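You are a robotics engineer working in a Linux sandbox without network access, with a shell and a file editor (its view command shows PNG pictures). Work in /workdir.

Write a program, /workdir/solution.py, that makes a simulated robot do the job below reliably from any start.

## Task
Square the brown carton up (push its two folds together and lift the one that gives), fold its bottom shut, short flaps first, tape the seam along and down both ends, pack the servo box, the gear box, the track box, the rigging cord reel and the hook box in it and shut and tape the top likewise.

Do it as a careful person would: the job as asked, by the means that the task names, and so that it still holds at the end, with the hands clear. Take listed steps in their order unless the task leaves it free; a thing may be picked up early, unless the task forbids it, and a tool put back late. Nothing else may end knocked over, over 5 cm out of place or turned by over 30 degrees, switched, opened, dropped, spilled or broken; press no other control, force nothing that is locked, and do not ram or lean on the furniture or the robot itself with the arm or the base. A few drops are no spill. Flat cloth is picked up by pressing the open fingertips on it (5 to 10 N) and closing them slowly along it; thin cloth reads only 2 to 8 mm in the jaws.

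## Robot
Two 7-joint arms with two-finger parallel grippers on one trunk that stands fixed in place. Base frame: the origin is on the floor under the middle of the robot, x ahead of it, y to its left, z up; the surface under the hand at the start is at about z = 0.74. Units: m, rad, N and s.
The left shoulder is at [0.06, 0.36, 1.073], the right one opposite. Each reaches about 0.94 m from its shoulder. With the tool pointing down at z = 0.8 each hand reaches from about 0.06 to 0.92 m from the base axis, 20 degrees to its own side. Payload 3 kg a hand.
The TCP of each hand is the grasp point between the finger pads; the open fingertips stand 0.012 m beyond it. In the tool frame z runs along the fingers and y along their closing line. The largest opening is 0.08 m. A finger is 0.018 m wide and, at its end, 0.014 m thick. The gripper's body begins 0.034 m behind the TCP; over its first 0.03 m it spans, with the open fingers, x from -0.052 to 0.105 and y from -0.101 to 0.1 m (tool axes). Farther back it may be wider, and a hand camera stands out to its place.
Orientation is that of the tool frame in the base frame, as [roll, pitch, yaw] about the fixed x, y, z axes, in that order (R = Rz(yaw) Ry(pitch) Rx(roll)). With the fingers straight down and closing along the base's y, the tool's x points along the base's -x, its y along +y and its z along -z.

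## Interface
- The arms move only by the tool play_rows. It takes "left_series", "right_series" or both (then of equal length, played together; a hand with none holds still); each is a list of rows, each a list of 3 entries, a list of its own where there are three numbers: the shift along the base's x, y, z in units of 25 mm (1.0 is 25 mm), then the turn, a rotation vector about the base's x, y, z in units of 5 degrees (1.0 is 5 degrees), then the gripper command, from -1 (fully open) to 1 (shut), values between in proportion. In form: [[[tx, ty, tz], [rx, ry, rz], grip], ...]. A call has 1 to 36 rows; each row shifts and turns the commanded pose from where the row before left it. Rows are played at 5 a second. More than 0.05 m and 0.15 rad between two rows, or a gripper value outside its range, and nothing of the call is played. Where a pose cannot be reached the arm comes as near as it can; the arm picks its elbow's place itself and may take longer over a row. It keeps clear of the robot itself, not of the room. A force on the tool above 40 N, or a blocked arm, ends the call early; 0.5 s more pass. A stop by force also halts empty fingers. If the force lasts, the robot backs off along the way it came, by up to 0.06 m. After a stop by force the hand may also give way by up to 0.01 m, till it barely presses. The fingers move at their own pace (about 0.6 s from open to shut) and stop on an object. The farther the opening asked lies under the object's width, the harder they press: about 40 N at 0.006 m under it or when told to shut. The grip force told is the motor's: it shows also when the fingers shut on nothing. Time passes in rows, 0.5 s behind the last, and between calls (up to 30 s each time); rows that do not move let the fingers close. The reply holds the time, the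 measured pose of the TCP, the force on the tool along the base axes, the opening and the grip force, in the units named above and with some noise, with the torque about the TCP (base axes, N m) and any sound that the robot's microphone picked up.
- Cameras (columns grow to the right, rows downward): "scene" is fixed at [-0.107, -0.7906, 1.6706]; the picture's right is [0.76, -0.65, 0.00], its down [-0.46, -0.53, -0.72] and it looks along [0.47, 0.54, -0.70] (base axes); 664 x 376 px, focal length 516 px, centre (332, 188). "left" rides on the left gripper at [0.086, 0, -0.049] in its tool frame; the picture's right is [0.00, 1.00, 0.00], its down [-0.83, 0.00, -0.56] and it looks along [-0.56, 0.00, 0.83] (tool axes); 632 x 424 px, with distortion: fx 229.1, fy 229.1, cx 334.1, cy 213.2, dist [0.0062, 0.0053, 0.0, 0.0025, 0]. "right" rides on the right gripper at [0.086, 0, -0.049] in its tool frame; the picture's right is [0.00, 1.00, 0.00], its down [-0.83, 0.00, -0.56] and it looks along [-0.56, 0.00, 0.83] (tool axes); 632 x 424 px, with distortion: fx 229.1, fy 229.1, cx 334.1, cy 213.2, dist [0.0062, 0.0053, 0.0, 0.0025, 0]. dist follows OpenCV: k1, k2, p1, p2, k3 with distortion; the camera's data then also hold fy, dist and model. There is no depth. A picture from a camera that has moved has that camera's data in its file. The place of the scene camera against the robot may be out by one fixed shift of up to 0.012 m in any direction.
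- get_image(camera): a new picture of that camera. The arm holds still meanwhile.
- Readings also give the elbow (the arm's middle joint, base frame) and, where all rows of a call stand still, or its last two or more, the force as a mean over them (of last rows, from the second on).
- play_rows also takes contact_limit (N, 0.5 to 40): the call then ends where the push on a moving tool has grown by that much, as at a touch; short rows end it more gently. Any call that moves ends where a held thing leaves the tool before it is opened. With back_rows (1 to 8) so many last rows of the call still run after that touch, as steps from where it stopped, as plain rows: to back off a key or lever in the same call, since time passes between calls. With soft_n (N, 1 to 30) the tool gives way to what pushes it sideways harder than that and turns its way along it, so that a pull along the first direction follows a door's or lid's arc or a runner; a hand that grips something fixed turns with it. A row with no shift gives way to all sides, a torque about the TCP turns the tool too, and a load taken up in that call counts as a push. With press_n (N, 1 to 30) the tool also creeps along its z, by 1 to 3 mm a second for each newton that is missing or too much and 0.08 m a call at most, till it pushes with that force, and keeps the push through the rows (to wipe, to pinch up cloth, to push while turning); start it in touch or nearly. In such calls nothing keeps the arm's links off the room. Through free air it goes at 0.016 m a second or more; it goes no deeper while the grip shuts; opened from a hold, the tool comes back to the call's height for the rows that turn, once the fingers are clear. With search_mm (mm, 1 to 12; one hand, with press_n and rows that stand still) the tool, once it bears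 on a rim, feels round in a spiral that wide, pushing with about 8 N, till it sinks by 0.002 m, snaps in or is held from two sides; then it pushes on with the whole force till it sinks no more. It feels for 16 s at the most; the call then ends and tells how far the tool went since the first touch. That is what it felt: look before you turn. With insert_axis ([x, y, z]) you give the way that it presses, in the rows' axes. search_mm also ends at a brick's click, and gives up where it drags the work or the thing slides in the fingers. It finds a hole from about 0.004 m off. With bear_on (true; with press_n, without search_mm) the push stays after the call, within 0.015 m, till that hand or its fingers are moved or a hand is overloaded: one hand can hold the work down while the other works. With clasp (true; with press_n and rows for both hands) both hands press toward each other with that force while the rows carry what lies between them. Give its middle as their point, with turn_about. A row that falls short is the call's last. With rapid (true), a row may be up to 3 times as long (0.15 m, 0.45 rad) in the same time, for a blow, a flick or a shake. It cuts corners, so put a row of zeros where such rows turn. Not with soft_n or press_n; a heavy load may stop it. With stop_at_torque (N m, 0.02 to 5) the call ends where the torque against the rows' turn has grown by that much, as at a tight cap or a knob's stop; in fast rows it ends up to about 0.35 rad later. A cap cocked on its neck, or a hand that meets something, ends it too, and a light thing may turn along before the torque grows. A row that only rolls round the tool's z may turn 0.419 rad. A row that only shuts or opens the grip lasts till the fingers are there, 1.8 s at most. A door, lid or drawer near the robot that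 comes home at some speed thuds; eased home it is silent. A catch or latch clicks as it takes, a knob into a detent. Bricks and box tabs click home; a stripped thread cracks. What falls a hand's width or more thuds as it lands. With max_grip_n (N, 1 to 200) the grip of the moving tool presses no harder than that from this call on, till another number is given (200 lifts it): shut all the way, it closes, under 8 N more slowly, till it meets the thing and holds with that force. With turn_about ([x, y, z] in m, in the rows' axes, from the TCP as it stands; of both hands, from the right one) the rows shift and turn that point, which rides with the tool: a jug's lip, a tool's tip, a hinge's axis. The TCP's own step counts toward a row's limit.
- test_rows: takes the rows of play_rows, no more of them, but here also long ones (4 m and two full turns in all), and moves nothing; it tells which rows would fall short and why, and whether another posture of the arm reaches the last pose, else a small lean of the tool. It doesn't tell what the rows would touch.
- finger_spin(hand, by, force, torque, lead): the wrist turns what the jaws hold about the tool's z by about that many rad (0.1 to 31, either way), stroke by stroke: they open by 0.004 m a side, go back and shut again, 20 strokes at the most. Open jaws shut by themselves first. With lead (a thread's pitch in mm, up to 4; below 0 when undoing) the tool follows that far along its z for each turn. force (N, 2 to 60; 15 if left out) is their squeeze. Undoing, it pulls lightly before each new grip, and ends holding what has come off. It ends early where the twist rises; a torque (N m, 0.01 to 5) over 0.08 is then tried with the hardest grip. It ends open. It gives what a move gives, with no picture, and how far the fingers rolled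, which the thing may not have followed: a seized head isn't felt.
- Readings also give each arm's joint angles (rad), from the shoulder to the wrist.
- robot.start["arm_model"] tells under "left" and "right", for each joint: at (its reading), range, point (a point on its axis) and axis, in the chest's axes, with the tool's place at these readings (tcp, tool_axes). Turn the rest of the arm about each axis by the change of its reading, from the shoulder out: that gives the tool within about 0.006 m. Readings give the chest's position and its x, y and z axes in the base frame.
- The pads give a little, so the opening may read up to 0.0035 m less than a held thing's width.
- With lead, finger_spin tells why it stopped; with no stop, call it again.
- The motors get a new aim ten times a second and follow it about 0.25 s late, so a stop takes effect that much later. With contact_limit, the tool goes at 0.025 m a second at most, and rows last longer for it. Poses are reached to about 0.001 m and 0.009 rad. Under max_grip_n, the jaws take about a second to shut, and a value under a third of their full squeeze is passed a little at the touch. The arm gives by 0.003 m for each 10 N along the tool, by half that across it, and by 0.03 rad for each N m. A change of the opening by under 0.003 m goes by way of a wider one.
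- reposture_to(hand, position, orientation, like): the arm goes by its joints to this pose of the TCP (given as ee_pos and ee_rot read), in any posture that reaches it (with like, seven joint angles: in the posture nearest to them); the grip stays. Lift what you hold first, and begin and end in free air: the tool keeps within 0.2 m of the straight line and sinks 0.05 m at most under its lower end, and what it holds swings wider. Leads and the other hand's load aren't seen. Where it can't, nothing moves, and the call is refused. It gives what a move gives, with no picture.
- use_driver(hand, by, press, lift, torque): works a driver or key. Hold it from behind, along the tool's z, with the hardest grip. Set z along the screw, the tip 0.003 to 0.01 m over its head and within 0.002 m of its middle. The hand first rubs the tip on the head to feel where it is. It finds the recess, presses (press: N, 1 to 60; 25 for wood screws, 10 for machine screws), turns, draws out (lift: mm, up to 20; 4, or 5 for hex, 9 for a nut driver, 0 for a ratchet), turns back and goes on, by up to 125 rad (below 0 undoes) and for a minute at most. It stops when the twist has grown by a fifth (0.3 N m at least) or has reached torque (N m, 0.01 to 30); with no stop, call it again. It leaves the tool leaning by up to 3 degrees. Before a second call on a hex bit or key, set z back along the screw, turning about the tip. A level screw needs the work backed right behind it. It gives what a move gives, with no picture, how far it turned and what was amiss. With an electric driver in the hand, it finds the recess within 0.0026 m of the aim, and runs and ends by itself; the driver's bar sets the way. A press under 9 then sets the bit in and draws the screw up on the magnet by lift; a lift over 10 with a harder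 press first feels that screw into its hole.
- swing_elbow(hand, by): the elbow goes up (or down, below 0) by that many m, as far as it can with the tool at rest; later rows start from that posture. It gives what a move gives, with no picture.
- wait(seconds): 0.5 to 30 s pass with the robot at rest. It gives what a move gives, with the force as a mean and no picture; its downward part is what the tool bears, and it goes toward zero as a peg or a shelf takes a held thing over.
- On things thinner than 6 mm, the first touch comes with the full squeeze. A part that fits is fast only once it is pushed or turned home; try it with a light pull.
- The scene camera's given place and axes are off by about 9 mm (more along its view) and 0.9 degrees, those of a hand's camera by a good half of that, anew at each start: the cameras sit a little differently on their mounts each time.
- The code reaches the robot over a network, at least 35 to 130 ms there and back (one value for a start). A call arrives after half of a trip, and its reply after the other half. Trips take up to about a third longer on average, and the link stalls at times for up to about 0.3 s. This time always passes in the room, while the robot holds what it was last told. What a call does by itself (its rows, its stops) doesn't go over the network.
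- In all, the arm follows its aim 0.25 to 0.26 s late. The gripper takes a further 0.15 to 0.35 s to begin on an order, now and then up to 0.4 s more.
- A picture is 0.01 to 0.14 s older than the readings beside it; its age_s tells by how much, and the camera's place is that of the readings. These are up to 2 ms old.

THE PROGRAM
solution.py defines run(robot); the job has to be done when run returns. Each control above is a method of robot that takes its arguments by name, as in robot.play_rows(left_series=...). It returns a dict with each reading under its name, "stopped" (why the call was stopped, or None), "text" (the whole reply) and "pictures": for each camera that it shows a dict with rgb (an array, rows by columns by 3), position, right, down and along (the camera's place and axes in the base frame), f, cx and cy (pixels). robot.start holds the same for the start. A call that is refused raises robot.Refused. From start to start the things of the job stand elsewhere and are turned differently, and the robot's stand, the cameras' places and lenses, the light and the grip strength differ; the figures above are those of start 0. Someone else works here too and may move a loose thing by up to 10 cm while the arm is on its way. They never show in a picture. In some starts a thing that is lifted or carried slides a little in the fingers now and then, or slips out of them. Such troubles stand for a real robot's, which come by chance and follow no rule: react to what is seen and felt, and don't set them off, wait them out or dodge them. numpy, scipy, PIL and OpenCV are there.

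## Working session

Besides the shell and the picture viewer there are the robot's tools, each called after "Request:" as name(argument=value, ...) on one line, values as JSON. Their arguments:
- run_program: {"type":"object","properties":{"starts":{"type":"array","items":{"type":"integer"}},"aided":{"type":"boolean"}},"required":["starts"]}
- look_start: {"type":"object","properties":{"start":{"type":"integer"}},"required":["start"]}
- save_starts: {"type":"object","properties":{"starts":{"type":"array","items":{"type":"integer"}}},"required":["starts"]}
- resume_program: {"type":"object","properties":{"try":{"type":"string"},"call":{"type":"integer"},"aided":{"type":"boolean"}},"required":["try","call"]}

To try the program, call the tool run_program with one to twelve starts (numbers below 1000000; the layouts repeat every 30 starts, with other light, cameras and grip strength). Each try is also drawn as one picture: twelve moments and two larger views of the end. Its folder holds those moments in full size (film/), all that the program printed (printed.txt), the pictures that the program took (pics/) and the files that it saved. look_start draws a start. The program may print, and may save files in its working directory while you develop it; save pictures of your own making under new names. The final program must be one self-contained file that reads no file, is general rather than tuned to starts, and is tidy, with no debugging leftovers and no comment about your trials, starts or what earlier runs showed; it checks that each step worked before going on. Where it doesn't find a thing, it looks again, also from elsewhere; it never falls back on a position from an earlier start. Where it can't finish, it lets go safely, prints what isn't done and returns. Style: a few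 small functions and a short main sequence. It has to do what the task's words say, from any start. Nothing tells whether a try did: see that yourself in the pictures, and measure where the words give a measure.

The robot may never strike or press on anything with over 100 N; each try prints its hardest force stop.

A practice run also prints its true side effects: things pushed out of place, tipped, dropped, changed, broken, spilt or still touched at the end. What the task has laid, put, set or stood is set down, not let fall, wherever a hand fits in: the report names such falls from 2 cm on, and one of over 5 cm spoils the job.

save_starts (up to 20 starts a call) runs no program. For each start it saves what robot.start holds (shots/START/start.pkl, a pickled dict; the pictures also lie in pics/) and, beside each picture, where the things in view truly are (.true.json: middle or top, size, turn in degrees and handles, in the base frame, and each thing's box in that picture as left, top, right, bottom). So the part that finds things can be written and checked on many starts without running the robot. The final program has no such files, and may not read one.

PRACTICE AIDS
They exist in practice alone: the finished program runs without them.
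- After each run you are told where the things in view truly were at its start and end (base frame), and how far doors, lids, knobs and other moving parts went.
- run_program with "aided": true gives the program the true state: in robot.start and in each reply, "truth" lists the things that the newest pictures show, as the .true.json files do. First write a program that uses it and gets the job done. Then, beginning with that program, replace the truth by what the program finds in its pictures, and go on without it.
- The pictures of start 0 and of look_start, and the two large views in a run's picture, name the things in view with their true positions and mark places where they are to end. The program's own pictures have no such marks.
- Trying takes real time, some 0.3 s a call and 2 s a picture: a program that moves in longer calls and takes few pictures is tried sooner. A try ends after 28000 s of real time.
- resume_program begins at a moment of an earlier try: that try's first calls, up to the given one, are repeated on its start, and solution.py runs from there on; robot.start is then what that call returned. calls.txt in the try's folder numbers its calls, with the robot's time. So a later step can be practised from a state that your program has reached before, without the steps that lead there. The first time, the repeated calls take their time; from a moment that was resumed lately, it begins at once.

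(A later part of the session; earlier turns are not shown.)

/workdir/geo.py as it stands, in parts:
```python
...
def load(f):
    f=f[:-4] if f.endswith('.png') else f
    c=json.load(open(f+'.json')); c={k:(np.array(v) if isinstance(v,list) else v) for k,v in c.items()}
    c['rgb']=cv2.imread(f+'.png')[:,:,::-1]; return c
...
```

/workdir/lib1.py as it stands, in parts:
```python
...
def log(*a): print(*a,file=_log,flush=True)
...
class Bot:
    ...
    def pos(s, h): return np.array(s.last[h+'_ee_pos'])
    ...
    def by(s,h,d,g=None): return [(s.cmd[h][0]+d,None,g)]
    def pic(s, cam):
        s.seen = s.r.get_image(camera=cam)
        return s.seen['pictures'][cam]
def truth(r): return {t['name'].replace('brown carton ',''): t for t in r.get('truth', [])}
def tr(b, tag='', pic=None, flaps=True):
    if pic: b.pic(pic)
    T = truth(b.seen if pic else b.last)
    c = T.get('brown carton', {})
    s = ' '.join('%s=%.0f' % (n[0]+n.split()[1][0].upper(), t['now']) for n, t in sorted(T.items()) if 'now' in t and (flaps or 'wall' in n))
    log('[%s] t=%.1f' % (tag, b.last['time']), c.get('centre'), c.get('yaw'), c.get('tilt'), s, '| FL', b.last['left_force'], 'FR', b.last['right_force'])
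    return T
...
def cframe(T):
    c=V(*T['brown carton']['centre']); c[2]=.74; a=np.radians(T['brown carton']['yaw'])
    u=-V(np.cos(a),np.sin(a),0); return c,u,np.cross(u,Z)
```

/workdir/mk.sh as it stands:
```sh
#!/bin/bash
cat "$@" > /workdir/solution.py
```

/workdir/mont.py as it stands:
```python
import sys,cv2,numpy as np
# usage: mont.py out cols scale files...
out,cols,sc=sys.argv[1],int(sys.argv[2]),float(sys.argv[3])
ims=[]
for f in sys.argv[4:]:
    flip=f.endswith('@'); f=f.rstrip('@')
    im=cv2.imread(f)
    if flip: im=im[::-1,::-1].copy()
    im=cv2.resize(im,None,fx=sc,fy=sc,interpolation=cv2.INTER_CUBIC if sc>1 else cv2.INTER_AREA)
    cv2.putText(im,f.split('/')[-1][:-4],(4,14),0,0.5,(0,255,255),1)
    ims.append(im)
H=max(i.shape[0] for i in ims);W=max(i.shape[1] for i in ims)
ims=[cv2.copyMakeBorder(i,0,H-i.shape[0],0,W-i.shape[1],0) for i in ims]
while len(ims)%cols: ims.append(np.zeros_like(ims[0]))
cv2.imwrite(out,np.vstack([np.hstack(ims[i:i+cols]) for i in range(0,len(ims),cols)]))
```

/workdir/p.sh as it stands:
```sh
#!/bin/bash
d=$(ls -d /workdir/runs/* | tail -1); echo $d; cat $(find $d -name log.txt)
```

Request:
run_program(starts=[3], aided=true)

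```text
start 3: the program ran to its end; ended at 62 s after 27 calls; force stops 3, the hardest at 55 N; side effects: none; picture: runs/014_start3/film.png
truly, at the start (base frame, m): brown carton middle [0.478, -0.088, 0.742], turned -89.0 degrees; servo box middle [0.428, 0.194, 0.759], turned -87.0 degrees; brown carton inside top [0.438, -0.088, 0.813], turned -89.0 degrees; gear box middle [0.427, 0.094, 0.758], turned -96.0 degrees; track box middle [0.338, 0.187, 0.76], turned -94.0 degrees; rigging cord reel middle [0.337, 0.085, 0.76], turned 89.0 degrees; hook box middle [0.514, 0.128, 0.761], turned -85.0 degrees; brown carton back wall middle [0.479, -0.228, 0.751], turned to 178.0 degrees (shut 90.0, open 0.0); yellow duster middle [0.585, 0.359, 0.756]; brown carton back top flap middle [0.56, -0.227, 0.751], turned to 0.0 degrees (shut 90.0, open 0.0); blue bench towel middle [0.445, 0.39, 0.756]; brown carton right wall middle [0.479, -0.258, 0.744], turned to 2.0 degrees (shut 90.0, open 0.0); brown carton right top flap middle [0.557, -0.257, 0.744], turned to -0.0 degrees (shut 90.0, open 0.0); goods board middle [0.422, 0.144, 0.743], turned -91.0 degrees; brown carton back bottom flap middle [0.398, -0.228, 0.751], turned to 0.0 degrees (shut 90.0, open 0.0); brown carton right bottom flap middle [0.402, -0.258, 0.744], turned to -0.0 degrees (shut 90.0, open 0.0)
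truly, at the end (base frame, m): servo box middle [0.428, 0.194, 0.759], turned -87.0 degrees; gear box middle [0.427, 0.094, 0.758], turned -96.0 degrees; track box middle [0.338, 0.187, 0.76], turned -94.0 degrees; rigging cord reel middle [0.337, 0.085, 0.76], turned 89.0 degrees; hook box middle [0.514, 0.128, 0.761], turned -85.0 degrees; brown carton right wall middle [0.48, -0.288, 0.814], turned to 92.3 degrees (shut 90.0, open 0.0); brown carton right top flap middle [0.558, -0.287, 0.814], turned to 0.0 degrees (shut 90.0, open 0.0); red tape gun middle [0.485, -0.473, 0.775], turned -1.0 degrees; brown carton right bottom flap middle [0.403, -0.289, 0.814], turned to 0.0 degrees (shut 90.0, open 0.0); tape gun board middle [0.483, -0.473, 0.743], turned -91.0 degrees; brown carton back wall middle [0.479, -0.184, 0.885], turned to 87.7 degrees (shut 90.0, open 0.0); brown carton left wall middle [0.478, -0.085, 0.814], turned to 92.3 degrees (shut 90.0, open 0.0); brown carton back top flap middle [0.56, -0.183, 0.885], turned to 0.0 degrees (shut 90.0, open 0.0); brown carton back bottom flap middle [0.398, -0.185, 0.885], turned to 0.1 degrees (shut 90.0, open 0.0); brown carton left bottom flap middle [0.4, -0.086, 0.814], turned to -0.0 degrees (shut 90.0, open 0.0); brown carton left top flap middle [0.555, -0.084, 0.814], turned to -0.0 degrees (shut 90.0, open 0.0)
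truly, parts that move: brown carton back wall turns from 90 (shut) to 0 (open) degrees: 178 at the start, 45 to 178 on the way, 87.7 at the end; brown carton back top flap turns from 90 (shut) to 0 (open) degrees: 0 at the start, 0 to 0 on the way, 0 at the end; brown carton right wall turns from 90 (shut) to 0 (open) degrees: 2 at the start, 2 to 135 on the way, 92.3 at the end; brown carton right top flap turns from 90 (shut) to 0 (open) degrees: -0 at the start, -0 to -0 on the way, 0 at the end; brown carton back bottom flap turns from 90 (shut) to 0 (open) degrees: 0 at the start, 0 to 0.1 on the way, 0.1 at the end; brown carton right bottom flap turns from 90 (shut) to 0 (open) degrees: -0 at the start, -0 to -0 on the way, 0 at the end; brown carton left wall turns from 90 (shut) to 0 (open) degrees: 2 at the start, 2 to 135 on the way, 92.3 at the end; brown carton left bottom flap turns from 90 (shut) to 0 (open) degrees: 0 at the start, 0 to 0 on the way, -0 at the end
```

```bash
cd /workdir && ./p.sh | tail -n +10
```

```text
[93] t=17.3 [0.481, -0.236, 0.742] -90.0 0 bW=87 lW=93 rW=93 | FL [-0.8, 13.3, 1.1] FR [0.5, -12.2, 4.2]
    [0.009  0.0316] [-0.2524  0.1522]
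[0.115] t=19.3 [0.481, -0.235, 0.742] -89.0 0 bW=88 lW=92 rW=92 | FL [0.4, 15.4, 1.3] FR [0.1, -11.0, 11.6]
    [0.0097 0.0313] [-0.256   0.1331]
[0.105] t=20.8 [0.481, -0.235, 0.742] -89.0 0 bW=88 lW=92 rW=92 | FL [-0.6, 16.4, -0.3] FR [0.5, -11.8, 11.9]
    [0.0101 0.0305] [-0.2581  0.123 ]
[0.099] t=22.2 [0.481, -0.235, 0.742] -89.0 0 bW=88 lW=92 rW=92 | FL [0.1, 15.3, -0.1] FR [-1.5, -10.8, 23.6]
    [0.0098 0.0306] [-0.2589  0.1224]
STOP stopped in row 3 (right hand): the force on the tool passed its limit at 40 N (the readings are from after the stop); the commanded pose is now the me
[0.095] t=23.3 [0.482, -0.23, 0.742] -89.0 0 bW=90 lW=90 rW=90 | FL [0.7, 3.7, 0.7] FR [-0.2, -3.4, 1.5]
    [0.0107 0.0307] [-0.2613  0.1162]
[leftoff] t=25.8 None None None bW=90 rW=90 | FL [0.2, 0.4, -1.0] FR [0.6, -0.9, 2.8]
[108] t=28.1 None None None bW=72 rW=108 | FL [0.3, -0.2, -0.2] FR [-0.4, -0.5, 4.2]
    [-0.2195  0.1064]
[136] t=30.4 None None None bW=53 lW=127 rW=127 | FL [0.2, 0.5, 0.1] FR [-0.8, 0.0, 1.4]
    [-0.1805  0.0836]
STOP stopped in row 7 (right hand): the force on the tool passed its limit at 55 N (the readings are from after the stop); the commanded pose is now the me
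[172] t=32.2 None None None bW=45 lW=135 rW=135 | FL [0.7, 0.9, 0.9] FR [-0.4, 1.4, 3.9]
    [-0.1644  0.0707]
[held] t=42.8 [0.481, -0.194, 0.742] -89.0 0 bW=45 lW=135 rW=135 | FL [-0.4, 0.8, 0.6] FR [0.4, 0.0, 5.0]
STOP stopped in row 3 (right hand): the force on the tool passed its limit at 45 N (the readings are from after the stop); the commanded pose is now the me
[134] t=43.9 [0.482, -0.193, 0.742] -89.0 0 bW=45 lW=135 rW=135 | FL [0.3, 0.2, 0.1] FR [-0.5, -1.0, 5.7]
[105] t=46.2 [0.479, -0.189, 0.742] -89.0 0 bW=76 rW=104 | FL [-0.8, -0.1, 0.3] FR [0.4, -0.3, -0.3]
[85] t=48.0 [0.479, -0.189, 0.742] -89.0 0 bW=88 rW=92 | FL [-0.4, 0.4, 0.1] FR [-0.4, -0.3, -0.4]
[65] t=49.8 [0.479, -0.189, 0.742] -89.0 0 bW=88 lW=92 rW=92 | FL [-0.7, 0.2, 0.2] FR [0.2, -0.2, 0.8]
[rel] t=51.7 None None None bB=0 bT=0 bW=88 lB=-0 lW=92 rB=0 rT=0 rW=92 | FL [0.0, 0.4, -0.2] FR [-0.9, -0.3, 0.1]
[10s] t=62.3 None None None bW=88 lW=92 rW=92 | FL [-0.4, 0.5, -0.1] FR [0.3, -0.4, -0.5]
```

```bash
cd /workdir && cat > ik.py <<'E'
import numpy as np, pickle
from scipy.spatial.transform import Rotation as Rot
np.set_printoptions(precision=3, suppress=True, linewidth=170)
X,Y,Z=np.eye(3)
def V(*a): return np.array(a,float)
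def unit(v): return np.asarray(v,float)/np.linalg.norm(v)
def rot(axis,deg): return Rot.from_rotvec(unit(axis)*np.radians(deg)).as_matrix()
def frame(z,x):
    z=unit(z); x=unit(x-z*np.dot(x,z)); return np.column_stack([x,np.cross(z,x),z])
def sind(a): return np.sin(np.radians(a))
def cosd(a): return np.cos(np.radians(a))
DOWN=frame(-Z,-X)
S=pickle.load(open('/workdir/shots/3/start.pkl','rb')); CH=V(0,0,1.073)
def rod(a,t):
    K=np.array([[0,-a[2],a[1]],[a[2],0,-a[0]],[-a[1],a[0],0]]); return np.eye(3)+np.sin(t)*K+(1-np.cos(t))*K@K
class Arm:
    def __init__(s,h):
        m=S['arm_model'][h]; s.at=V(*m['at']); s.ax=[unit(a) for a in m['axis']]; s.pt=np.array(m['point'])+CH
        s.lo,s.hi=np.array(m['range']).T; s.tcp=V(*m['tcp'])+CH; s.R0=Rot.from_matrix(np.array(m['tool_axes']).T).as_matrix()
    def fk(s,q):
        R=np.eye(3); t=np.zeros(3); A=[];P=[]
        for i in range(7):
            A.append(R@s.ax[i]); P.append(R@s.pt[i]+t)
            Ri=rod(s.ax[i],q[i]-s.at[i]); t=t+R@(s.pt[i]-Ri@s.pt[i]); R=R@Ri
        return R@s.tcp+t,R@s.R0,np.array(A),np.array(P)
    def ik(s,p,R,q,n=25):
        q=q.copy()
        for it in range(n):
            p0,R0,A,P=s.fk(q); e=np.r_[p-p0,.3*Rot.from_matrix(R@R0.T).as_rotvec()]
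            J=np.vstack([np.cross(A,p0-P).T,.3*A.T])
            g=-.03*(q-s.at)*V(1,0,1,0,.3,0,0)+.15*(np.exp(-(q-s.lo)/.15)-np.exp(-(s.hi-q)/.15))
            Ji=J.T@np.linalg.inv(J@J.T+1e-4*np.eye(6))
            dq=Ji@e+(np.eye(7)-Ji@J)@g*(it<n-4)
            q=np.clip(q+dq/max(1,np.abs(dq).max()/.3),s.lo,s.hi)
        p0,R0,A,P=s.fk(q)
        return q,np.linalg.norm(p-p0)+.3*Rot.from_matrix(R@R0.T).magnitude(),P
    def path(s,way,q=None,show=True,step=.2):
        q=s.at.copy() if q is None else q; worst=9
        for k,(p,R) in enumerate(way):
            p0,R0,_,_=s.fk(q); rv=Rot.from_matrix(R@R0.T).as_rotvec()
            n=int(max(np.linalg.norm(rv)/step,np.linalg.norm(p-p0)/.08))+1
            for f in np.arange(1,n+1)/n:
                q,e,P=s.ik(p0+(p-p0)*f,Rot.from_rotvec(rv*f).as_matrix()@R0,q,25 if f==1 else 8)
            mg=np.minimum(q-s.lo,s.hi-q); worst=min(worst,mg.min() if e<.003 else -e)
            if show: print(k,'q',q,'err %.3f'%e,'marg %.2f j%d'%(mg.min(),mg.argmin()+1),'elb',P[3],'wr',P[4])
        return q,worst
L,Rr=Arm('left'),Arm('right')
E
cat > t1.py <<'E'
from ik import *
def clamp(c,n,al,tau,cam):
    Rb=rot(Y,al); m=Rb@-Z
    z=n*cosd(tau)+m*sind(tau); return c-z*.012, frame(z,-m*cam)
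for x in (.48,):
  for cam in (1,-1):
    print('x',x,'cam',cam,'first flip')
    for A,n,y in ((Rr,Y,-.27),(L,-Y,-.06)):
        pre=[(V(x,y,1.0),frame(-Z,n*cam))]
        A.path(pre+[clamp(V(x,y,z),n,al,30,cam) for al,z in ((-30,.83),(15,.9),(60,.86))])
  for sg in (1,-1):
    print('180 flip',sg)
    for A,n,y in ((Rr,Y,-.24),(L,-Y,-.09)):
        pre=[(V(x,y,1.0),frame(-Z,-n))]
        A.path(pre+[clamp(V(x,y,z),n,al*sg,t,-1) for al,z,t in ((0,.85,30),(45,.92,20),(90,.92,0),(135,.92,-20),(180,.8,-30))])
E
python3 t1.py
```

```text
x 0.48 cam 1 first flip
0 q [ 0.017 -0.263  0.194  2.552  0.067  0.848  1.731] err 0.000 marg 0.35 j7 elb [ 0.056 -0.344  1.399] wr [ 0.393 -0.284  1.207]
1 q [-0.006  0.311 -0.155  2.567  1.58   1.152 -0.291] err 0.000 marg 0.47 j4 elb [ 0.234 -0.374  1.349] wr [ 0.411 -0.418  1.001]
2 q [-0.051  0.205 -0.122  2.419  1.064  1.302  0.802] err 0.000 marg 0.62 j4 elb [ 0.204 -0.377  1.366] wr [ 0.461 -0.429  1.073]
3 q [-0.106  0.561 -0.096  2.103  0.903  1.655  1.455] err 0.000 marg 0.62 j7 elb [ 0.295 -0.393  1.297] wr [ 0.539 -0.455  0.995]
0 q [ 1.073  0.219 -0.302  1.986  0.08   0.948  2.077] err 0.067 marg 0.00 j7 elb [0.151 0.244 1.364] wr [ 0.415 -0.001  1.207]
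1 q [ 0.361  0.485  0.301  2.255  2.309  0.72  -0.357] err 0.000 marg 0.55 j5 elb [0.254 0.26  1.316] wr [0.416 0.088 1.002]
2 q [0.238 0.371 0.364 2.212 1.552 0.814 0.974] err 0.000 marg 0.83 j4 elb [0.234 0.287 1.339] wr [0.449 0.105 1.066]
3 q [0.177 0.66  0.306 1.986 1.305 1.215 1.672] err 0.000 marg 0.40 j7 elb [0.308 0.29  1.274] wr [0.524 0.134 0.987]
x 0.48 cam -1 first flip
0 q [ 0.18  -0.258  0.031  2.553  0.011  0.846 -1.367] err 0.000 marg 0.48 j4 elb [ 0.059 -0.358  1.4  ] wr [ 0.394 -0.288  1.207]
1 q [ 0.059  0.315 -0.218  2.567  1.589  1.17  -3.432] err 0.000 marg 0.22 j7 elb [ 0.235 -0.368  1.349] wr [ 0.411 -0.417  1.001]
2 q [-0.026  0.206 -0.147  2.418  1.068  1.306 -2.341] err 0.000 marg 0.62 j4 elb [ 0.204 -0.376  1.366] wr [ 0.461 -0.429  1.073]
3 q [-0.101  0.561 -0.1    2.103  0.904  1.657 -1.687] err 0.000 marg 0.93 j4 elb [ 0.296 -0.392  1.297] wr [ 0.539 -0.454  0.995]
0 q [ 0.425  0.225  0.379  1.986 -0.102  0.949 -0.716] err 0.000 marg 1.05 j4 elb [0.18  0.272 1.364] wr [0.422 0.006 1.207]
1 q [-0.503  1.332  1.064  2.412 -0.193 -0.548 -1.898] err 0.000 marg 0.03 j6 elb [0.372 0.449 1.109] wr [0.341 0.116 0.904]
2 q [-0.667  1.12   1.281  2.347  0.169  0.127 -1.36 ] err 0.000 marg 0.61 j2 elb [0.34 0.48 1.19] wr [0.421 0.139 1.013]
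3 q [-0.528  1.135  1.086  2.061  0.569  0.705 -1.116] err 0.000 marg 0.59 j2 elb [0.358 0.449 1.172] wr [0.506 0.149 0.966]
180 flip 1
0 q [ 0.208 -0.236  0.07   2.53   0.022  0.847 -1.309] err 0.000 marg 0.51 j4 elb [ 0.065 -0.353  1.4  ] wr [ 0.395 -0.263  1.207]
1 q [ 0.034  0.277 -0.112  2.483  1.309  1.142 -2.722] err 0.000 marg 0.55 j4 elb [ 0.226 -0.364  1.355] wr [ 0.444 -0.389  1.029]
2 q [-0.085  0.329 -0.094  2.307  1.099  1.578 -1.879] err 0.000 marg 0.73 j4 elb [ 0.238 -0.383  1.346] wr [ 0.492 -0.437  1.05 ]
3 q [-0.147  0.384 -0.101  2.409  1.356  1.688 -1.238] err 0.000 marg 0.63 j4 elb [ 0.251 -0.397  1.335] wr [ 0.451 -0.459  1.003]
4 q [-0.081  0.129 -0.089  2.626  1.557  1.324 -0.416] err 0.000 marg 0.41 j4 elb [ 0.181 -0.377  1.376] wr [ 0.399 -0.418  1.052]
5 q [-0.039  0.426 -0.032  2.43   1.351  1.102  0.321] err 0.000 marg 0.61 j4 elb [ 0.265 -0.371  1.327] wr [ 0.452 -0.388  0.982]
0 q [ 0.451  0.292  0.398  1.898 -0.135  0.978 -0.662] err 0.000 marg 1.14 j4 elb [0.193 0.26  1.354] wr [ 0.426 -0.021  1.207]
1 q [-0.464  1.185  1.282  2.203  1.023 -0.099 -2.394] err 0.000 marg 0.48 j6 elb [0.365 0.424 1.17 ] wr [0.42  0.067 1.015]
2 q [-0.349  0.73   0.984  2.129  1.295  0.741 -1.696] err 0.000 marg 0.91 j4 elb [0.314 0.379 1.278] wr [0.479 0.112 1.042]
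3 q [-0.189  0.637  0.757  2.212  1.865  1.025 -1.318] err 0.000 marg 0.82 j4 elb [0.303 0.349 1.291] wr [0.458 0.129 1.005]
4 q [ 0.086  0.386  0.595  2.291  2.289  0.801 -0.576] err 0.000 marg 0.57 j5 elb [0.238 0.298 1.34 ] wr [0.412 0.091 1.056]
5 q [0.213 0.664 0.484 2.085 1.835 0.593 0.388] err 0.000 marg 0.95 j4 elb [0.299 0.269 1.277] wr [0.447 0.059 0.98 ]
180 flip -1
0 q [ 0.208 -0.236  0.07   2.53   0.022  0.847 -1.309] err 0.000 marg 0.51 j4 elb [ 0.065 -0.353  1.4  ] wr [ 0.395 -0.263  1.207]
1 q [ 0.034  0.277 -0.112  2.483  1.309  1.142 -2.722] err 0.000 marg 0.55 j4 elb [ 0.226 -0.364  1.355] wr [ 0.444 -0.389  1.029]
2 q [-0.084  0.128 -0.086  2.626  1.557  1.324 -3.558] err 0.000 marg 0.09 j7 elb [ 0.181 -0.377  1.376] wr [ 0.399 -0.418  1.052]
3 q [-0.476  0.39   0.229  2.415  1.293  1.581 -3.648] err 0.213 marg 0.00 j7 elb [ 0.241 -0.432  1.335] wr [ 0.449 -0.459  1.003]
4 q [-1.668  1.728  1.343  2.377 -0.604  1.104 -3.648] err 0.060 marg 0.00 j2 elb [ 0.11  -0.676  1.005] wr [ 0.448 -0.479  0.967]
5 q [-1.814  1.728  1.081  2.47  -1.258  0.881 -3.648] err 0.264 marg 0.00 j2 elb [ 0.057 -0.675  0.985] wr [ 0.382 -0.478  0.883]
0 q [ 0.451  0.292  0.398  1.898 -0.135  0.978 -0.662] err 0.000 marg 1.14 j4 elb [0.193 0.26  1.354] wr [ 0.426 -0.021  1.207]
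1 q [-0.464  1.185  1.282  2.203  1.023 -0.099 -2.394] err 0.000 marg 0.48 j6 elb [0.365 0.424 1.17 ] wr [0.42  0.067 1.015]
2 q [-0.596  1.494  1.283  2.44  -0.106 -0.518 -2.323] err 0.000 marg 0.06 j6 elb [0.367 0.472 1.074] wr [0.342 0.095 0.967]
3 q [-0.787  1.728  1.295  2.345 -0.224 -0.026 -3.306] err 0.054 marg 0.00 j2 elb [0.334 0.522 1.001] wr [0.404 0.14  0.945]
4 q [-0.749  1.691  1.322  2.207 -0.619  0.349 -3.585] err 0.000 marg 0.04 j2 elb [0.342 0.513 1.015] wr [0.453 0.143 0.947]
5 q [-0.517  1.476  0.983  2.071 -1.386 -0.037 -3.534] err 0.000 marg 0.11 j7 elb [0.371 0.458 1.057] wr [0.446 0.14  0.839]
```

```bash
cd /workdir && cat > fl.py <<'E'
TABLE=.74
def roll_over(b,c,u,half,shift,steps,camera,drop):
    """steps: (turn, finger-line angle, tilt, height of box centre, along)"""
    def pose(sign,turn,line,tilt,centre,gap):
        n=-sign*u; m=rot(u,line)@-Z
        z=n*cosd(tilt)+m*sind(tilt)
        p=centre+rot(u,turn)@shift-n*(half+gap+.009*abs(sind(tilt)))-z*.012
        return (p,frame(z,-camera*m),-.3)
    def both(step,gap):
        turn,line,tilt,h=step
        centre=V(c[0],c[1],TABLE+h)
        return pose(1,turn,line,tilt,centre,gap),pose(-1,turn,line,tilt,centre,gap)
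    def go(list_,**kw):
        l,r=zip(*[both(*a) for a in list_]); return b.go(left=list(l),right=list(r),**kw)
    l,r=both(steps[0],.025)
    b.go(left=[(l[0]+Z*.13+u*.03,DOWN),(l[0]+Z*.1,l[1],l[2]),l],right=[(r[0]+Z*.13-u*.03,DOWN),(r[0]+Z*.1,r[1],r[2]),r])
    go([(steps[0],.004)],v=.02); go([(steps[0],-.003)],v=.003,still=3); tr(b,'clamp','scene')
    go([(s,-.003) for s in steps[1:]],v=.02,still=3); tr(b,'rolled','scene')
    go([(steps[-1],.025)],v=.01)
    b.go(left=b.by('left',Z*.18+u*.03),right=b.by('right',Z*.18-u*.03))
    b.go(left=[(V(.45,.2,1.1),DOWN)],right=[(V(.42,-.42,1.1),DOWN)]); tr(b,'done','scene')
def stand(b,c,u):
    w=np.cross(u,Z)
    steps=[(0,-30,30,.0735)]+[(a,a-30,30,.0735*cosd(a)+.115*sind(a)+.012) for a in range(0,91,6)]+[(90,60,30,.1155)]
    roll_over(b,c,u,.103,Z*.015-w*.008,steps,1,0)
E
cat > e2.py <<'E'
def run(robot):
    b = Bot(robot)
    stand(b,V(.479,-.1865,0),Y)
E
./mk.sh lib1.py fl.py e2.py; tail -5 runs/014_start3/calls.txt
```

```text
23 48.0 s play_rows
24 49.8 s play_rows
25 51.7 s play_rows
26 51.7 s get_image
27 62.3 s wait
```

Request:
resume_program(try="014_start3", call=27, aided=true)

```text
start 3: the program ran to its end; ended at 80 s after 10 calls; force stops 6, the hardest at 55 N; side effects: none; picture: runs/015_start3/film.png
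truly, at the start (base frame, m): brown carton middle [0.478, -0.088, 0.742], turned -89.0 degrees; servo box middle [0.428, 0.194, 0.759], turned -87.0 degrees; brown carton inside top [0.438, -0.088, 0.813], turned -89.0 degrees; gear box middle [0.427, 0.094, 0.758], turned -96.0 degrees; track box middle [0.338, 0.187, 0.76], turned -94.0 degrees; rigging cord reel middle [0.337, 0.085, 0.76], turned 89.0 degrees; hook box middle [0.514, 0.128, 0.761], turned -85.0 degrees; brown carton back wall middle [0.479, -0.228, 0.751], turned to 178.0 degrees (shut 90.0, open 0.0); yellow duster middle [0.585, 0.359, 0.756]; brown carton back top flap middle [0.56, -0.227, 0.751], turned to 0.0 degrees (shut 90.0, open 0.0); blue bench towel middle [0.445, 0.39, 0.756]; brown carton right wall middle [0.479, -0.258, 0.744], turned to 2.0 degrees (shut 90.0, open 0.0); brown carton right top flap middle [0.557, -0.257, 0.744], turned to -0.0 degrees (shut 90.0, open 0.0); goods board middle [0.422, 0.144, 0.743], turned -91.0 degrees; brown carton back bottom flap middle [0.398, -0.228, 0.751], turned to 0.0 degrees (shut 90.0, open 0.0); brown carton right bottom flap middle [0.402, -0.258, 0.744], turned to -0.0 degrees (shut 90.0, open 0.0)
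truly, at the end (base frame, m): brown carton middle [0.486, -0.184, 0.742], turned -90.0 degrees; servo box middle [0.428, 0.194, 0.759], turned -87.0 degrees; gear box middle [0.427, 0.094, 0.758], turned -96.0 degrees; track box middle [0.338, 0.187, 0.76], turned -94.0 degrees; rigging cord reel middle [0.337, 0.085, 0.76], turned 89.0 degrees; hook box middle [0.514, 0.128, 0.761], turned -85.0 degrees; brown carton back bottom flap middle [0.405, -0.197, 0.885], turned to 0.0 degrees (shut 90.0, open 0.0); brown carton right bottom flap middle [0.409, -0.293, 0.813], turned to 0.0 degrees (shut 90.0, open 0.0); brown carton back wall middle [0.486, -0.197, 0.885], turned to 95.4 degrees (shut 90.0, open 0.0); brown carton right wall middle [0.486, -0.292, 0.813], turned to 84.6 degrees (shut 90.0, open 0.0); red tape gun middle [0.485, -0.473, 0.775], turned -1.0 degrees; brown carton back top flap middle [0.567, -0.196, 0.885], turned to 0.0 degrees (shut 90.0, open 0.0); brown carton right top flap middle [0.564, -0.292, 0.813], turned to 0.0 degrees (shut 90.0, open 0.0); goods board middle [0.422, 0.144, 0.743], turned -91.0 degrees; tape gun board middle [0.483, -0.473, 0.743], turned -91.0 degrees; blue bench towel middle [0.445, 0.39, 0.756]
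truly, parts that move: brown carton back wall turns from 90 (shut) to 0 (open) degrees: 178 at the start, 45 to 178 on the way, 95.4 at the end; brown carton back top flap turns from 90 (shut) to 0 (open) degrees: 0 at the start, 0 to 0 on the way, 0 at the end; brown carton right wall turns from 90 (shut) to 0 (open) degrees: 2 at the start, 2 to 135 on the way, 84.6 at the end; brown carton right top flap turns from 90 (shut) to 0 (open) degrees: -0 at the start, -0 to -0 on the way, 0 at the end; brown carton back bottom flap turns from 90 (shut) to 0 (open) degrees: 0 at the start, 0 to 0 on the way, 0 at the end; brown carton right bottom flap turns from 90 (shut) to 0 (open) degrees: -0 at the start, -0 to -0 on the way, 0 at the end; brown carton left wall turns from 90 (shut) to 0 (open) degrees: 2 at the start, 2 to 135 on the way, 84.6 at the end; brown carton left bottom flap turns from 90 (shut) to 0 (open) degrees: 0 at the start, 0 to 0 on the way, -0 at the end
```

```bash
cd /workdir && ./p.sh
```

```text
/workdir/runs/015_start3
STOP stopped in row 27 (right hand): the force on the tool passed its limit at 40 N (the readings are from after the stop); the commanded pose is now the m
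STOP stopped in row 3 (right hand): the force on the tool passed its limit at 55 N (the readings are from after the stop); the commanded pose is now the me
STOP stopped in row 7 (right hand): the force on the tool passed its limit at 46 N (the readings are from after the stop); the commanded pose is now the me
[clamp] t=70.5 [0.486, -0.192, 0.742] -89.0 0 bB=0 bT=0 bW=103 fB=1 fT=0 lB=-0 lT=-0 lW=77 | FL [-0.6, 0.6, -0.3] FR [-1.4, -1.8, 6.9]
STOP stopped in row 3 (right hand): the force on the tool passed its limit at 44 N (the readings are from after the stop); the commanded pose is now the me
[rolled] t=71.6 [0.486, -0.184, 0.742] -90.0 0 bB=0 bT=0 bW=95 fB=1 lB=-0 lT=-0 lW=85 rB=0 | FL [1.8, -0.5, -1.2] FR [2.4, 0.6, -1.6]
[done] t=80.4 [0.486, -0.184, 0.742] -90.0 0 bB=0 bT=0 bW=95 rB=0 rT=0 rW=85 | FL [0.2, -0.2, 0.3] FR [0.0, -0.2, -1.0]
```

```bash
cd /workdir && ls runs/015_start3/pics runs/015_start3/film; tail -12 runs/015_start3/calls.txt; python3 mont.py v/a.png 2 1 runs/015_start3/pics/*_scene.png
```

```text
runs/015_start3/film:
00_0s.png
01_7s.png
02_17s.png
03_23s.png
04_30s.png
05_43s.png
06_61s.png
07_67s.png
08_71s.png
09_72s.png
10_80s.png
11_80s.png

runs/015_start3/pics:
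041_scene.json
041_scene.png
043_scene.json
043_scene.png
048_scene.json
048_scene.png
26 50.6 s get_image
27 61.2 s wait
28 67.4 s play_rows
29 68.6 s play_rows
30 70.5 s play_rows
31 70.6 s get_image
32 71.6 s play_rows
33 71.7 s get_image
34 74.7 s play_rows
35 76.2 s play_rows
36 80.4 s play_rows
37 80.4 s get_image
```

View /workdir/v/a.png

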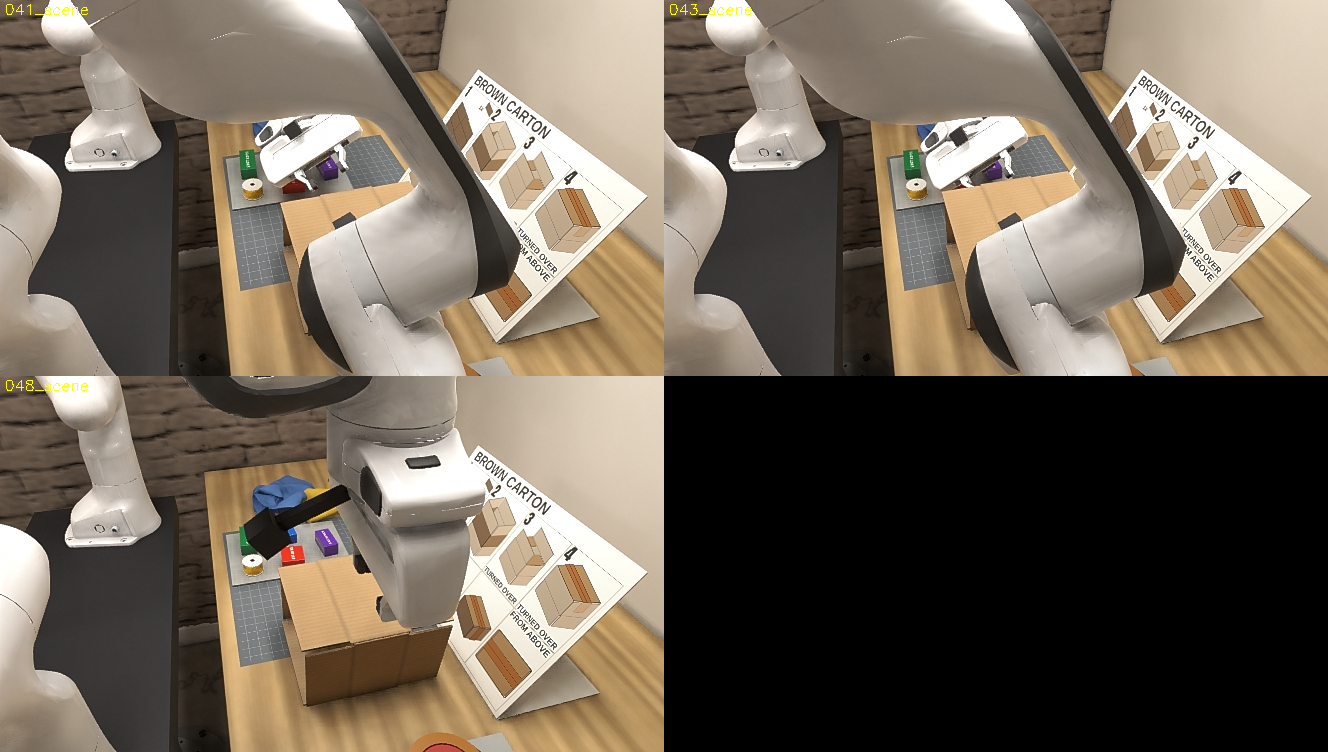

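```bash
cd /workdir && cat > sq.py <<'E'
def square(b,c,u,w,hold=2):
    loc=lambda h:((b.pos(h)-c)@np.column_stack([u,Z])).round(4)
    P=lambda a,z:c+u*a+Z*z
    def E(a,z,lam=22,pt=V(-.009,0,.012)):
        RR=frame(-Z*cosd(lam)-u*sind(lam),-u)
        return (P(a,z)-RR@pt,RR)
    K=lambda a,z,lam:E(a,z,lam,V(-.05,0,-.034))
    RL=frame(-Z,u)
    L=P(.113,.0145); Rr,RR=E(-.248,.002)
    b.go(left=[(L+Z*.1,RL,0)],right=[(Rr+Z*.1,RR,0)])
    b.go(left=[(L,RL)],right=[(Rr,RR)],v=.02)
    b.go(left=b.by('left',-u*.015),right=b.by('right',u*.015),v=.003,still=2)
    tr(b,'pre',flaps=False)
    lw,rw=[],[]
    for th,rel in [(4,0),(6,0),(8,0),(10,.2),(12,.3),(14,.4),(17,.5),(20,.6),(24,.65),(28,.7),(32,.75),(36,.8),(40,.85),(45,.85)]:
        lw.append((P(.098+rel*.011-.14*(1-cosd(th)),.0145),)); rw.append(E(-.233-rel*.011,.002+.14*(sind(th)-sind(2))))
    left=lambda th:(P(-.04+.14*cosd(th)+max(.0075,.047-.0685*cosd(th)),max(.0145,.0685*sind(th)-.036)),)
    for th in range(48,94,3):
        lw.append(left(th)); rw.append(E(-.2425,.002+.14*(sind(th)-sind(2)),np.interp(th,[45,90],[22,10])))
    b.go(left=lw,right=rw,v=.02,still=2)
    tr(b,th,'scene',flaps=False); log('   ',loc('left'),loc('right'))
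    b.go(left=b.by('left',u*.006)*1,right=[E(-.244,.13,10),K(-.2,.1435,10)],v=.005,still=2); tr(b,'cap',flaps=False); log('   ',loc('left'),loc('right'))
    b.go(left=b.by('left',u*.05+Z*.01)+b.by('left',u*.15+Z*.2),v=.03)
    T=tr(b,'leftoff',flaps=False)
    arc=lambda th,d:K(-.2-.14*cosd(th),.0065+.14*sind(th)-d,np.interp(th,[90,135],[10,32]))
    for ths in (range(93,112,3),range(114,136,3)):
        b.go(right=[arc(t,.003) for t in ths],v=.02,still=2); tr(b,ths[-1],flaps=False); log('   ',loc('right'))
    b.last=b.r.wait(seconds=hold); tr(b,'held',flaps=False)
    for ths in (range(135,113,-3),range(111,99,-3)):
        b.go(right=[arc(t,0) for t in ths],v=.02,still=2); tr(b,ths[-1],flaps=False)
    b.go(right=b.by('right',-u*.01+Z*.01)+b.by('right',-u*.05+Z*.02),v=.005)
    b.go(right=[(V(.42,-.42,1.1),DOWN)],left=[(V(.45,.2,1.1),DOWN)])
    tr(b,'rel','scene')
def boxpose(b):
    """centre, long axis, tube axis (toward top flaps) from the truth"""
    b.pic('scene'); T=truth(b.seen)
    for cam in ('right','left'):
        if 'back wall' not in T or 'right wall' not in T: b.pic(cam); T.update(truth(b.seen))
    r,k=T['right wall'],T['back wall']
    ax=V(*r['axis']); B=V(*r['pivot']); C=V(*k['pivot']); u=unit(V(*k['centre'])-C)
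    d=(C-B)-u*np.dot(C-B,u); u=unit(u-unit(d)*.0015/.1)
    return (B+C)/2+u*.1,u,-unit(ax),r['now']
E
cat > e1.py <<'E'
def run(robot):
    b = Bot(robot)
    c,u,w=cframe(truth(robot.start))
    square(b,c,u,w)
    c,u,w,th=boxpose(b); log(c,u,w,th)
    u[2]=0
    stand(b,c,unit(u))
    log(boxpose(b))
E
./mk.sh lib1.py sq.py fl.py e1.py
```

```text
(no output)
```

Request:
run_program(starts=[3], aided=true)

```text
start 3: the program ran to its end; ended at 56 s after 27 calls; force stops 1, the hardest at 51 N; side effects: none; picture: runs/016_start3/film.png
truly, at the start (base frame, m): brown carton middle [0.478, -0.088, 0.742], turned -89.0 degrees; servo box middle [0.428, 0.194, 0.759], turned -87.0 degrees; brown carton inside top [0.438, -0.088, 0.813], turned -89.0 degrees; gear box middle [0.427, 0.094, 0.758], turned -96.0 degrees; track box middle [0.338, 0.187, 0.76], turned -94.0 degrees; rigging cord reel middle [0.337, 0.085, 0.76], turned 89.0 degrees; hook box middle [0.514, 0.128, 0.761], turned -85.0 degrees; brown carton back wall middle [0.479, -0.228, 0.751], turned to 178.0 degrees (shut 90.0, open 0.0); yellow duster middle [0.585, 0.359, 0.756]; brown carton back top flap middle [0.56, -0.227, 0.751], turned to 0.0 degrees (shut 90.0, open 0.0); blue bench towel middle [0.445, 0.39, 0.756]; brown carton right wall middle [0.479, -0.258, 0.744], turned to 2.0 degrees (shut 90.0, open 0.0); brown carton right top flap middle [0.557, -0.257, 0.744], turned to -0.0 degrees (shut 90.0, open 0.0); goods board middle [0.422, 0.144, 0.743], turned -91.0 degrees; brown carton back bottom flap middle [0.398, -0.228, 0.751], turned to 0.0 degrees (shut 90.0, open 0.0); brown carton right bottom flap middle [0.402, -0.258, 0.744], turned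 to -0.0 degrees (shut 90.0, open 0.0)
truly, at the end (base frame, m): brown carton middle [0.498, -0.113, 0.742], turned -95.0 degrees; servo box middle [0.428, 0.194, 0.759], turned -87.0 degrees; brown carton inside top [0.458, -0.11, 0.813], turned -95.0 degrees; gear box middle [0.427, 0.094, 0.758], turned -96.0 degrees; track box middle [0.338, 0.187, 0.76], turned -94.0 degrees; rigging cord reel middle [0.337, 0.085, 0.76], turned 89.0 degrees; hook box middle [0.514, 0.128, 0.761], turned -85.0 degrees; red tape gun middle [0.485, -0.473, 0.775], turned -1.0 degrees; brown carton back bottom flap middle [0.406, -0.233, 0.803], turned to 0.0 degrees (shut 90.0, open 0.0); brown carton back wall middle [0.487, -0.24, 0.803], turned to 156.0 degrees (shut 90.0, open 0.0); brown carton right bottom flap middle [0.406, -0.27, 0.77], turned to -0.0 degrees (shut 90.0, open 0.0); goods board middle [0.422, 0.144, 0.743], turned -91.0 degrees; brown carton right wall middle [0.483, -0.277, 0.77], turned to 24.0 degrees (shut 90.0, open 0.0); tape gun board middle [0.483, -0.473, 0.743], turned -91.0 degrees; brown carton back top flap middle [0.568, -0.248, 0.802], turned to 0.1 degrees (shut 90.0, open 0.0); brown carton right top flap middle [0.56, -0.284, 0.77], turned to -0.0 degrees (shut 90.0, open 0.0)
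truly, parts that move: brown carton back wall turns from 90 (shut) to 0 (open) degrees: 178 at the start, 87.8 to 178 on the way, 156 at the end; brown carton back top flap turns from 90 (shut) to 0 (open) degrees: 0 at the start, 0 to 0.1 on the way, 0.1 at the end; brown carton right wall turns from 90 (shut) to 0 (open) degrees: 2 at the start, 2 to 92.2 on the way, 24 at the end; brown carton right top flap turns from 90 (shut) to 0 (open) degrees: -0 at the start, -0 to -0 on the way, -0 at the end; brown carton back bottom flap turns from 90 (shut) to 0 (open) degrees: 0 at the start, 0 to 0 on the way, 0 at the end; brown carton right bottom flap turns from 90 (shut) to 0 (open) degrees: -0 at the start, -0 to -0 on the way, -0 at the end; brown carton left wall turns from 90 (shut) to 0 (open) degrees: 2 at the start, 2 to 92.2 on the way, 24 at the end; brown carton left bottom flap turns from 90 (shut) to 0 (open) degrees: 0 at the start, 0 to 0 on the way, 0 at the end
```

```bash
cd /workdir && ./p.sh
```

```text
/workdir/runs/016_start3
[pre] t=6.5 [0.478, -0.089, 0.742] -89.0 0 bW=178 lW=2 rW=2 | FL [-3.7, 22.9, 9.4] FR [0.1, -24.3, 3.3]
[93] t=13.5 [0.481, -0.236, 0.742] -90.0 0 bW=88 lW=92 rW=92 | FL [0.3, 13.7, 3.3] FR [-0.3, -10.6, 5.5]
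    [0.0083 0.0325] [-0.2533  0.1523]
STOP stopped in row 8 (right hand): the force on the tool passed its limit at 51 N (the readings are from after the stop); the commanded pose is now the me
[cap] t=15.7 [0.482, -0.231, 0.742] -89.0 0 bW=89 lW=91 rW=91 | FL [0.5, 3.6, 1.3] FR [-0.4, -2.5, 2.0]
    [0.0125 0.0312] [-0.2547  0.1384]
[leftoff] t=18.3 [0.48, -0.159, 0.742] -89.0 0 bW=140 rW=40 | FL [0.3, -0.6, -0.2] FR [-0.4, 0.7, 0.2]
[111] t=20.6 [0.48, -0.159, 0.742] -89.0 0 bW=140 lW=40 rW=40 | FL [0.4, 0.1, 0.9] FR [-0.2, -0.6, -0.2]
    [-0.2087  0.1204]
[135] t=23.2 [0.481, -0.15, 0.742] -90.0 0 bW=146 lW=34 rW=34 | FL [-0.2, 0.0, -0.3] FR [1.3, -0.3, -0.3]
    [-0.1615  0.1009]
[held] t=25.8 [0.481, -0.15, 0.742] -90.0 0 bW=146 lW=34 rW=34 | FL [-0.3, -0.6, 0.0] FR [0.8, 0.0, 0.7]
[114] t=28.3 [0.481, -0.15, 0.742] -90.0 0 bW=146 lW=34 rW=34 | FL [0.4, 0.4, 0.3] FR [-0.3, 0.9, 1.0]
[102] t=30.1 [0.481, -0.15, 0.742] -90.0 0 bW=146 rW=34 | FL [-0.2, -0.2, 0.1] FR [-0.2, 0.4, -0.4]
[rel] t=36.0 [0.481, -0.15, 0.742] -90.0 0 bB=0 bT=0 bW=146 rB=-0 rT=-0 rW=34 | FL [-0.1, 0.2, -0.5] FR [0.4, 0.3, -0.2]
[ 0.481  -0.208   0.7825] [0.    1.    0.005] [ 1. -0. -0.] 33.7
[clamp] t=44.0 [0.5, -0.116, 0.742] -96.0 0 bB=0 bT=0 bW=157 fB=0 fT=0 lB=0 lT=0 lW=23 | FL [0.7, 0.4, -0.8] FR [0.2, 0.8, 0.2]
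[rolled] t=48.7 [0.498, -0.113, 0.746] -95.0 3 bB=0 bT=0 bW=156 fT=0 lB=0 lT=0 lW=24 rB=-0 rW=24 | FL [-1.1, -0.6, 0.3] FR [0.0, 0.4, -0.4]
[done] t=55.6 [0.498, -0.113, 0.742] -95.0 0 bB=0 bT=0 bW=156 rB=-0 rT=-0 rW=24 | FL [0.2, -0.1, -0.7] FR [-0.3, -0.3, -0.4]
(array([ 0.4925, -0.1769,  0.7725]), array([0.0895, 0.996 , 0.0049]), array([ 0.996 , -0.0896, -0.    ]), 24.0)
```

```bash
cd /workdir && cat > lay.py <<'E'
import json,glob,numpy as np
np.set_printoptions(precision=3,suppress=True,linewidth=200)
def things(s):
    T={}
    for f in sorted(glob.glob(f'/workdir/shots/{s}/pics/*.true.json')):
        for t in json.load(open(f))['things']: T[t['name'].replace('brown carton ','')]=t
    return T
if __name__=='__main__':
  for s in range(30):
    T=things(s); o='%2d '%s
    k=T['back wall']; C=np.array(k['pivot'][:2]); u=np.array(k['centre'][:2])-C; u/=np.linalg.norm(u); w=np.array([u[1],-u[0]])
    o+='C %s yaw %4.0f '%(C,np.degrees(np.arctan2(-u[0],u[1])))
    g=T.get('red tape gun')
    if g:
        a=np.radians(g['yaw']); gx=np.array([np.cos(a),np.sin(a)]); gx*=np.sign(gx[0]); gy=np.array([-gx[1],gx[0]]); r=np.array(g['centre'][:2])+.041*gx+.009*gy
        o+='gun %s %3.0f roll u %.3f w %.3f '%(np.array(g['centre'][:2]),g['yaw'],(r-C)@u,(r-C)@w)
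    if 'goods board' in T: o+=' board %s %3.0f'%(np.array(T['goods board']['centre'][:2]),T['goods board']['yaw'])
    print(o)
E
python3 lay.py
```

```text
 0 C [ 0.462 -0.322] yaw    9  board [0.417 0.141] -91
 1 C [ 0.426 -0.317] yaw    1  board [0.452 0.145] -91
 2 C [ 0.433 -0.334] yaw    2 
 3 C [ 0.48  -0.328] yaw    1  board [0.422 0.144] -91
 4 C [ 0.458 -0.382] yaw   -3 gun [ 0.508 -0.496]  -1 roll u -0.100 w 0.097  board [0.468 0.086] -87
 5 C [ 0.474 -0.426] yaw   -4  board [0.427 0.043] -91
 6 C [ 0.466 -0.43 ] yaw   -4 gun [ 0.498 -0.539]   7 roll u -0.090 w 0.078  board [0.49  0.036] -92
 7 C [ 0.481 -0.428] yaw   -1 
 8 C [ 0.421 -0.327] yaw  -14 
 9 C [ 0.394 -0.415] yaw  -10  board [0.45  0.045] -90
10 C [ 0.497 -0.375] yaw   -6  board [0.55  0.095] -90
11 C [ 0.493 -0.383] yaw   -3 gun [ 0.461 -0.491]   1 roll u -0.098 w 0.014  board [0.45  0.095] -90
12 C [ 0.564 -0.428] yaw  -10  board [0.6   0.045] -90
13 C [ 0.518 -0.33 ] yaw    6  board [0.512 0.137] -92
14 C [ 0.627 -0.42 ] yaw   16 gun [ 0.569 -0.548]   0 roll u -0.109 w -0.050 
15 C [ 0.455 -0.323] yaw    6  board [0.434 0.141] -88
16 C [ 0.519 -0.321] yaw    2 gun [ 0.517 -0.479]   2 roll u -0.149 w 0.034 
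17 C [ 0.544 -0.331] yaw   -2 gun [ 0.552 -0.459] -12 roll u -0.126 w 0.055 
18 C [ 0.591 -0.416] yaw   12  board [0.55  0.045] -90
19 C [ 0.494 -0.431] yaw   -1  board [0.482 0.036] -88
20 C [ 0.616 -0.431] yaw    2 
21 C [ 0.459 -0.37 ] yaw  -10 
22 C [ 0.675 -0.361] yaw   22 
23 C [ 0.515 -0.376] yaw   12  board [0.428 0.087] -89
24 C [ 0.447 -0.326] yaw  -14 
25 C [ 0.599 -0.427] yaw    6  board [0.566 0.034] -90
26 C [ 0.58  -0.274] yaw   15  board [0.478 0.198] -90
27 C [ 0.431 -0.377] yaw  -12  board [0.51  0.088] -93
28 C [ 0.42  -0.263] yaw  -17  board [0.45  0.195] -90
29 C [ 0.43  -0.325] yaw   -0  board [0.44  0.135] -92
```

```bash
cd /workdir && python3 - <<'E'
s=open('sq.py').read()
tail=s[s.index('def boxpose'):]
open('sq.py','w').write('''def square(b,c,u,w,hold=2):
    loc=lambda h:((b.pos(h)-c)@np.column_stack([u,w,Z])).round(4)
    P=lambda a,z,s=0:c+u*a+Z*z+w*s
    def hand(p,pt,lean,roll,yaw):
        R=rot(Z,-yaw)@rot(u,roll)@frame(-Z*cosd(lean)-u*sind(lean),-u)
        return (p-R@pt,R,-.25)
    E=lambda a,z,lean=22,roll=12,yaw=0:hand(P(a,z,.008),V(-.009,-.025,.012),lean,roll,yaw)
    K=lambda a,z,roll:hand(P(a,z,-.025),V(0,.03,.012),0,roll,45)
    RL=frame(-Z,u)
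    L=P(.113,.0145); Rr,RR,g=E(-.248,.004)
    b.go(left=[(L+Z*.1,RL,0)],right=[(Rr+Z*.1,RR,g)])
    b.go(left=[(L,RL)],right=[(Rr,RR)],v=.02)
    b.go(left=b.by('left',-u*.015),right=b.by('right',u*.015),v=.003,still=2)
    tr(b,'pre',flaps=False)
    lw,rw=[],[]
    for th,rel in [(4,0),(6,0),(8,0),(10,.2),(12,.3),(14,.4),(17,.5),(20,.6),(24,.65),(28,.7),(32,.75),(36,.8),(40,.85),(45,.85)]:
        lw.append((P(.098+rel*.011-.14*(1-cosd(th)),.0145),)); rw.append(E(-.233-rel*.011,.004+.14*(sind(th)-sind(2))))
    b.go(left=lw,right=rw,v=.02,still=2); lw,rw=[],[]
    tr(b,th,'scene',flaps=False); log('   ',loc('left'),loc('right'))
    left=lambda th:(P(-.04+.14*cosd(th)+max(.0075,.047-.0685*cosd(th)),max(.0145,.0685*sind(th)-.036)),)
    for th in range(48,94,3):
        f=np.interp(th,[45,84],[0,1])
        lw.append(left(th)); rw.append(E(-.2425+.002*f,.004-.003*f+.14*(sind(th)-sind(2)),22-22*f,12+3*f,45*f))
    b.go(left=lw,right=rw,v=.02,still=2)
    tr(b,th,'scene',flaps=False); log('   ',loc('left'),loc('right'))
    b.go(left=b.by('left',u*.005),right=[K(-.197,.145,8),K(-.197,.1425,0)],v=.003,w=.05,still=2); tr(b,'cap',flaps=False); log('   ',loc('left'),loc('right'))
    b.go(left=b.by('left',u*.05+Z*.01)+b.by('left',u*.15+Z*.2),v=.03)
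    T=tr(b,'leftoff',flaps=False)
    arc=lambda th,d:K(-.197-.14*cosd(th),.0065+.14*sind(th)-d,0)
    for ths in (range(93,112,3),range(114,136,3)):
        b.go(right=[arc(t,.004) for t in ths],v=.02,still=2); tr(b,ths[-1],flaps=False); log('   ',loc('right'))
    b.last=b.r.wait(seconds=hold); tr(b,'held',flaps=False)
    for ths in (range(135,113,-3),range(111,99,-3)):
        b.go(right=[arc(t,0) for t in ths],v=.02,still=2); tr(b,ths[-1],flaps=False)
    b.go(right=b.by('right',-u*.01+Z*.01)+b.by('right',-u*.05+Z*.02),v=.005)
    b.go(right=[(V(.42,-.42,1.1),DOWN)],left=[(V(.45,.2,1.1),DOWN)])
    tr(b,'rel','scene')
'''+tail)
E
./mk.sh lib1.py sq.py fl.py e1.py
```

```text
(no output)
```

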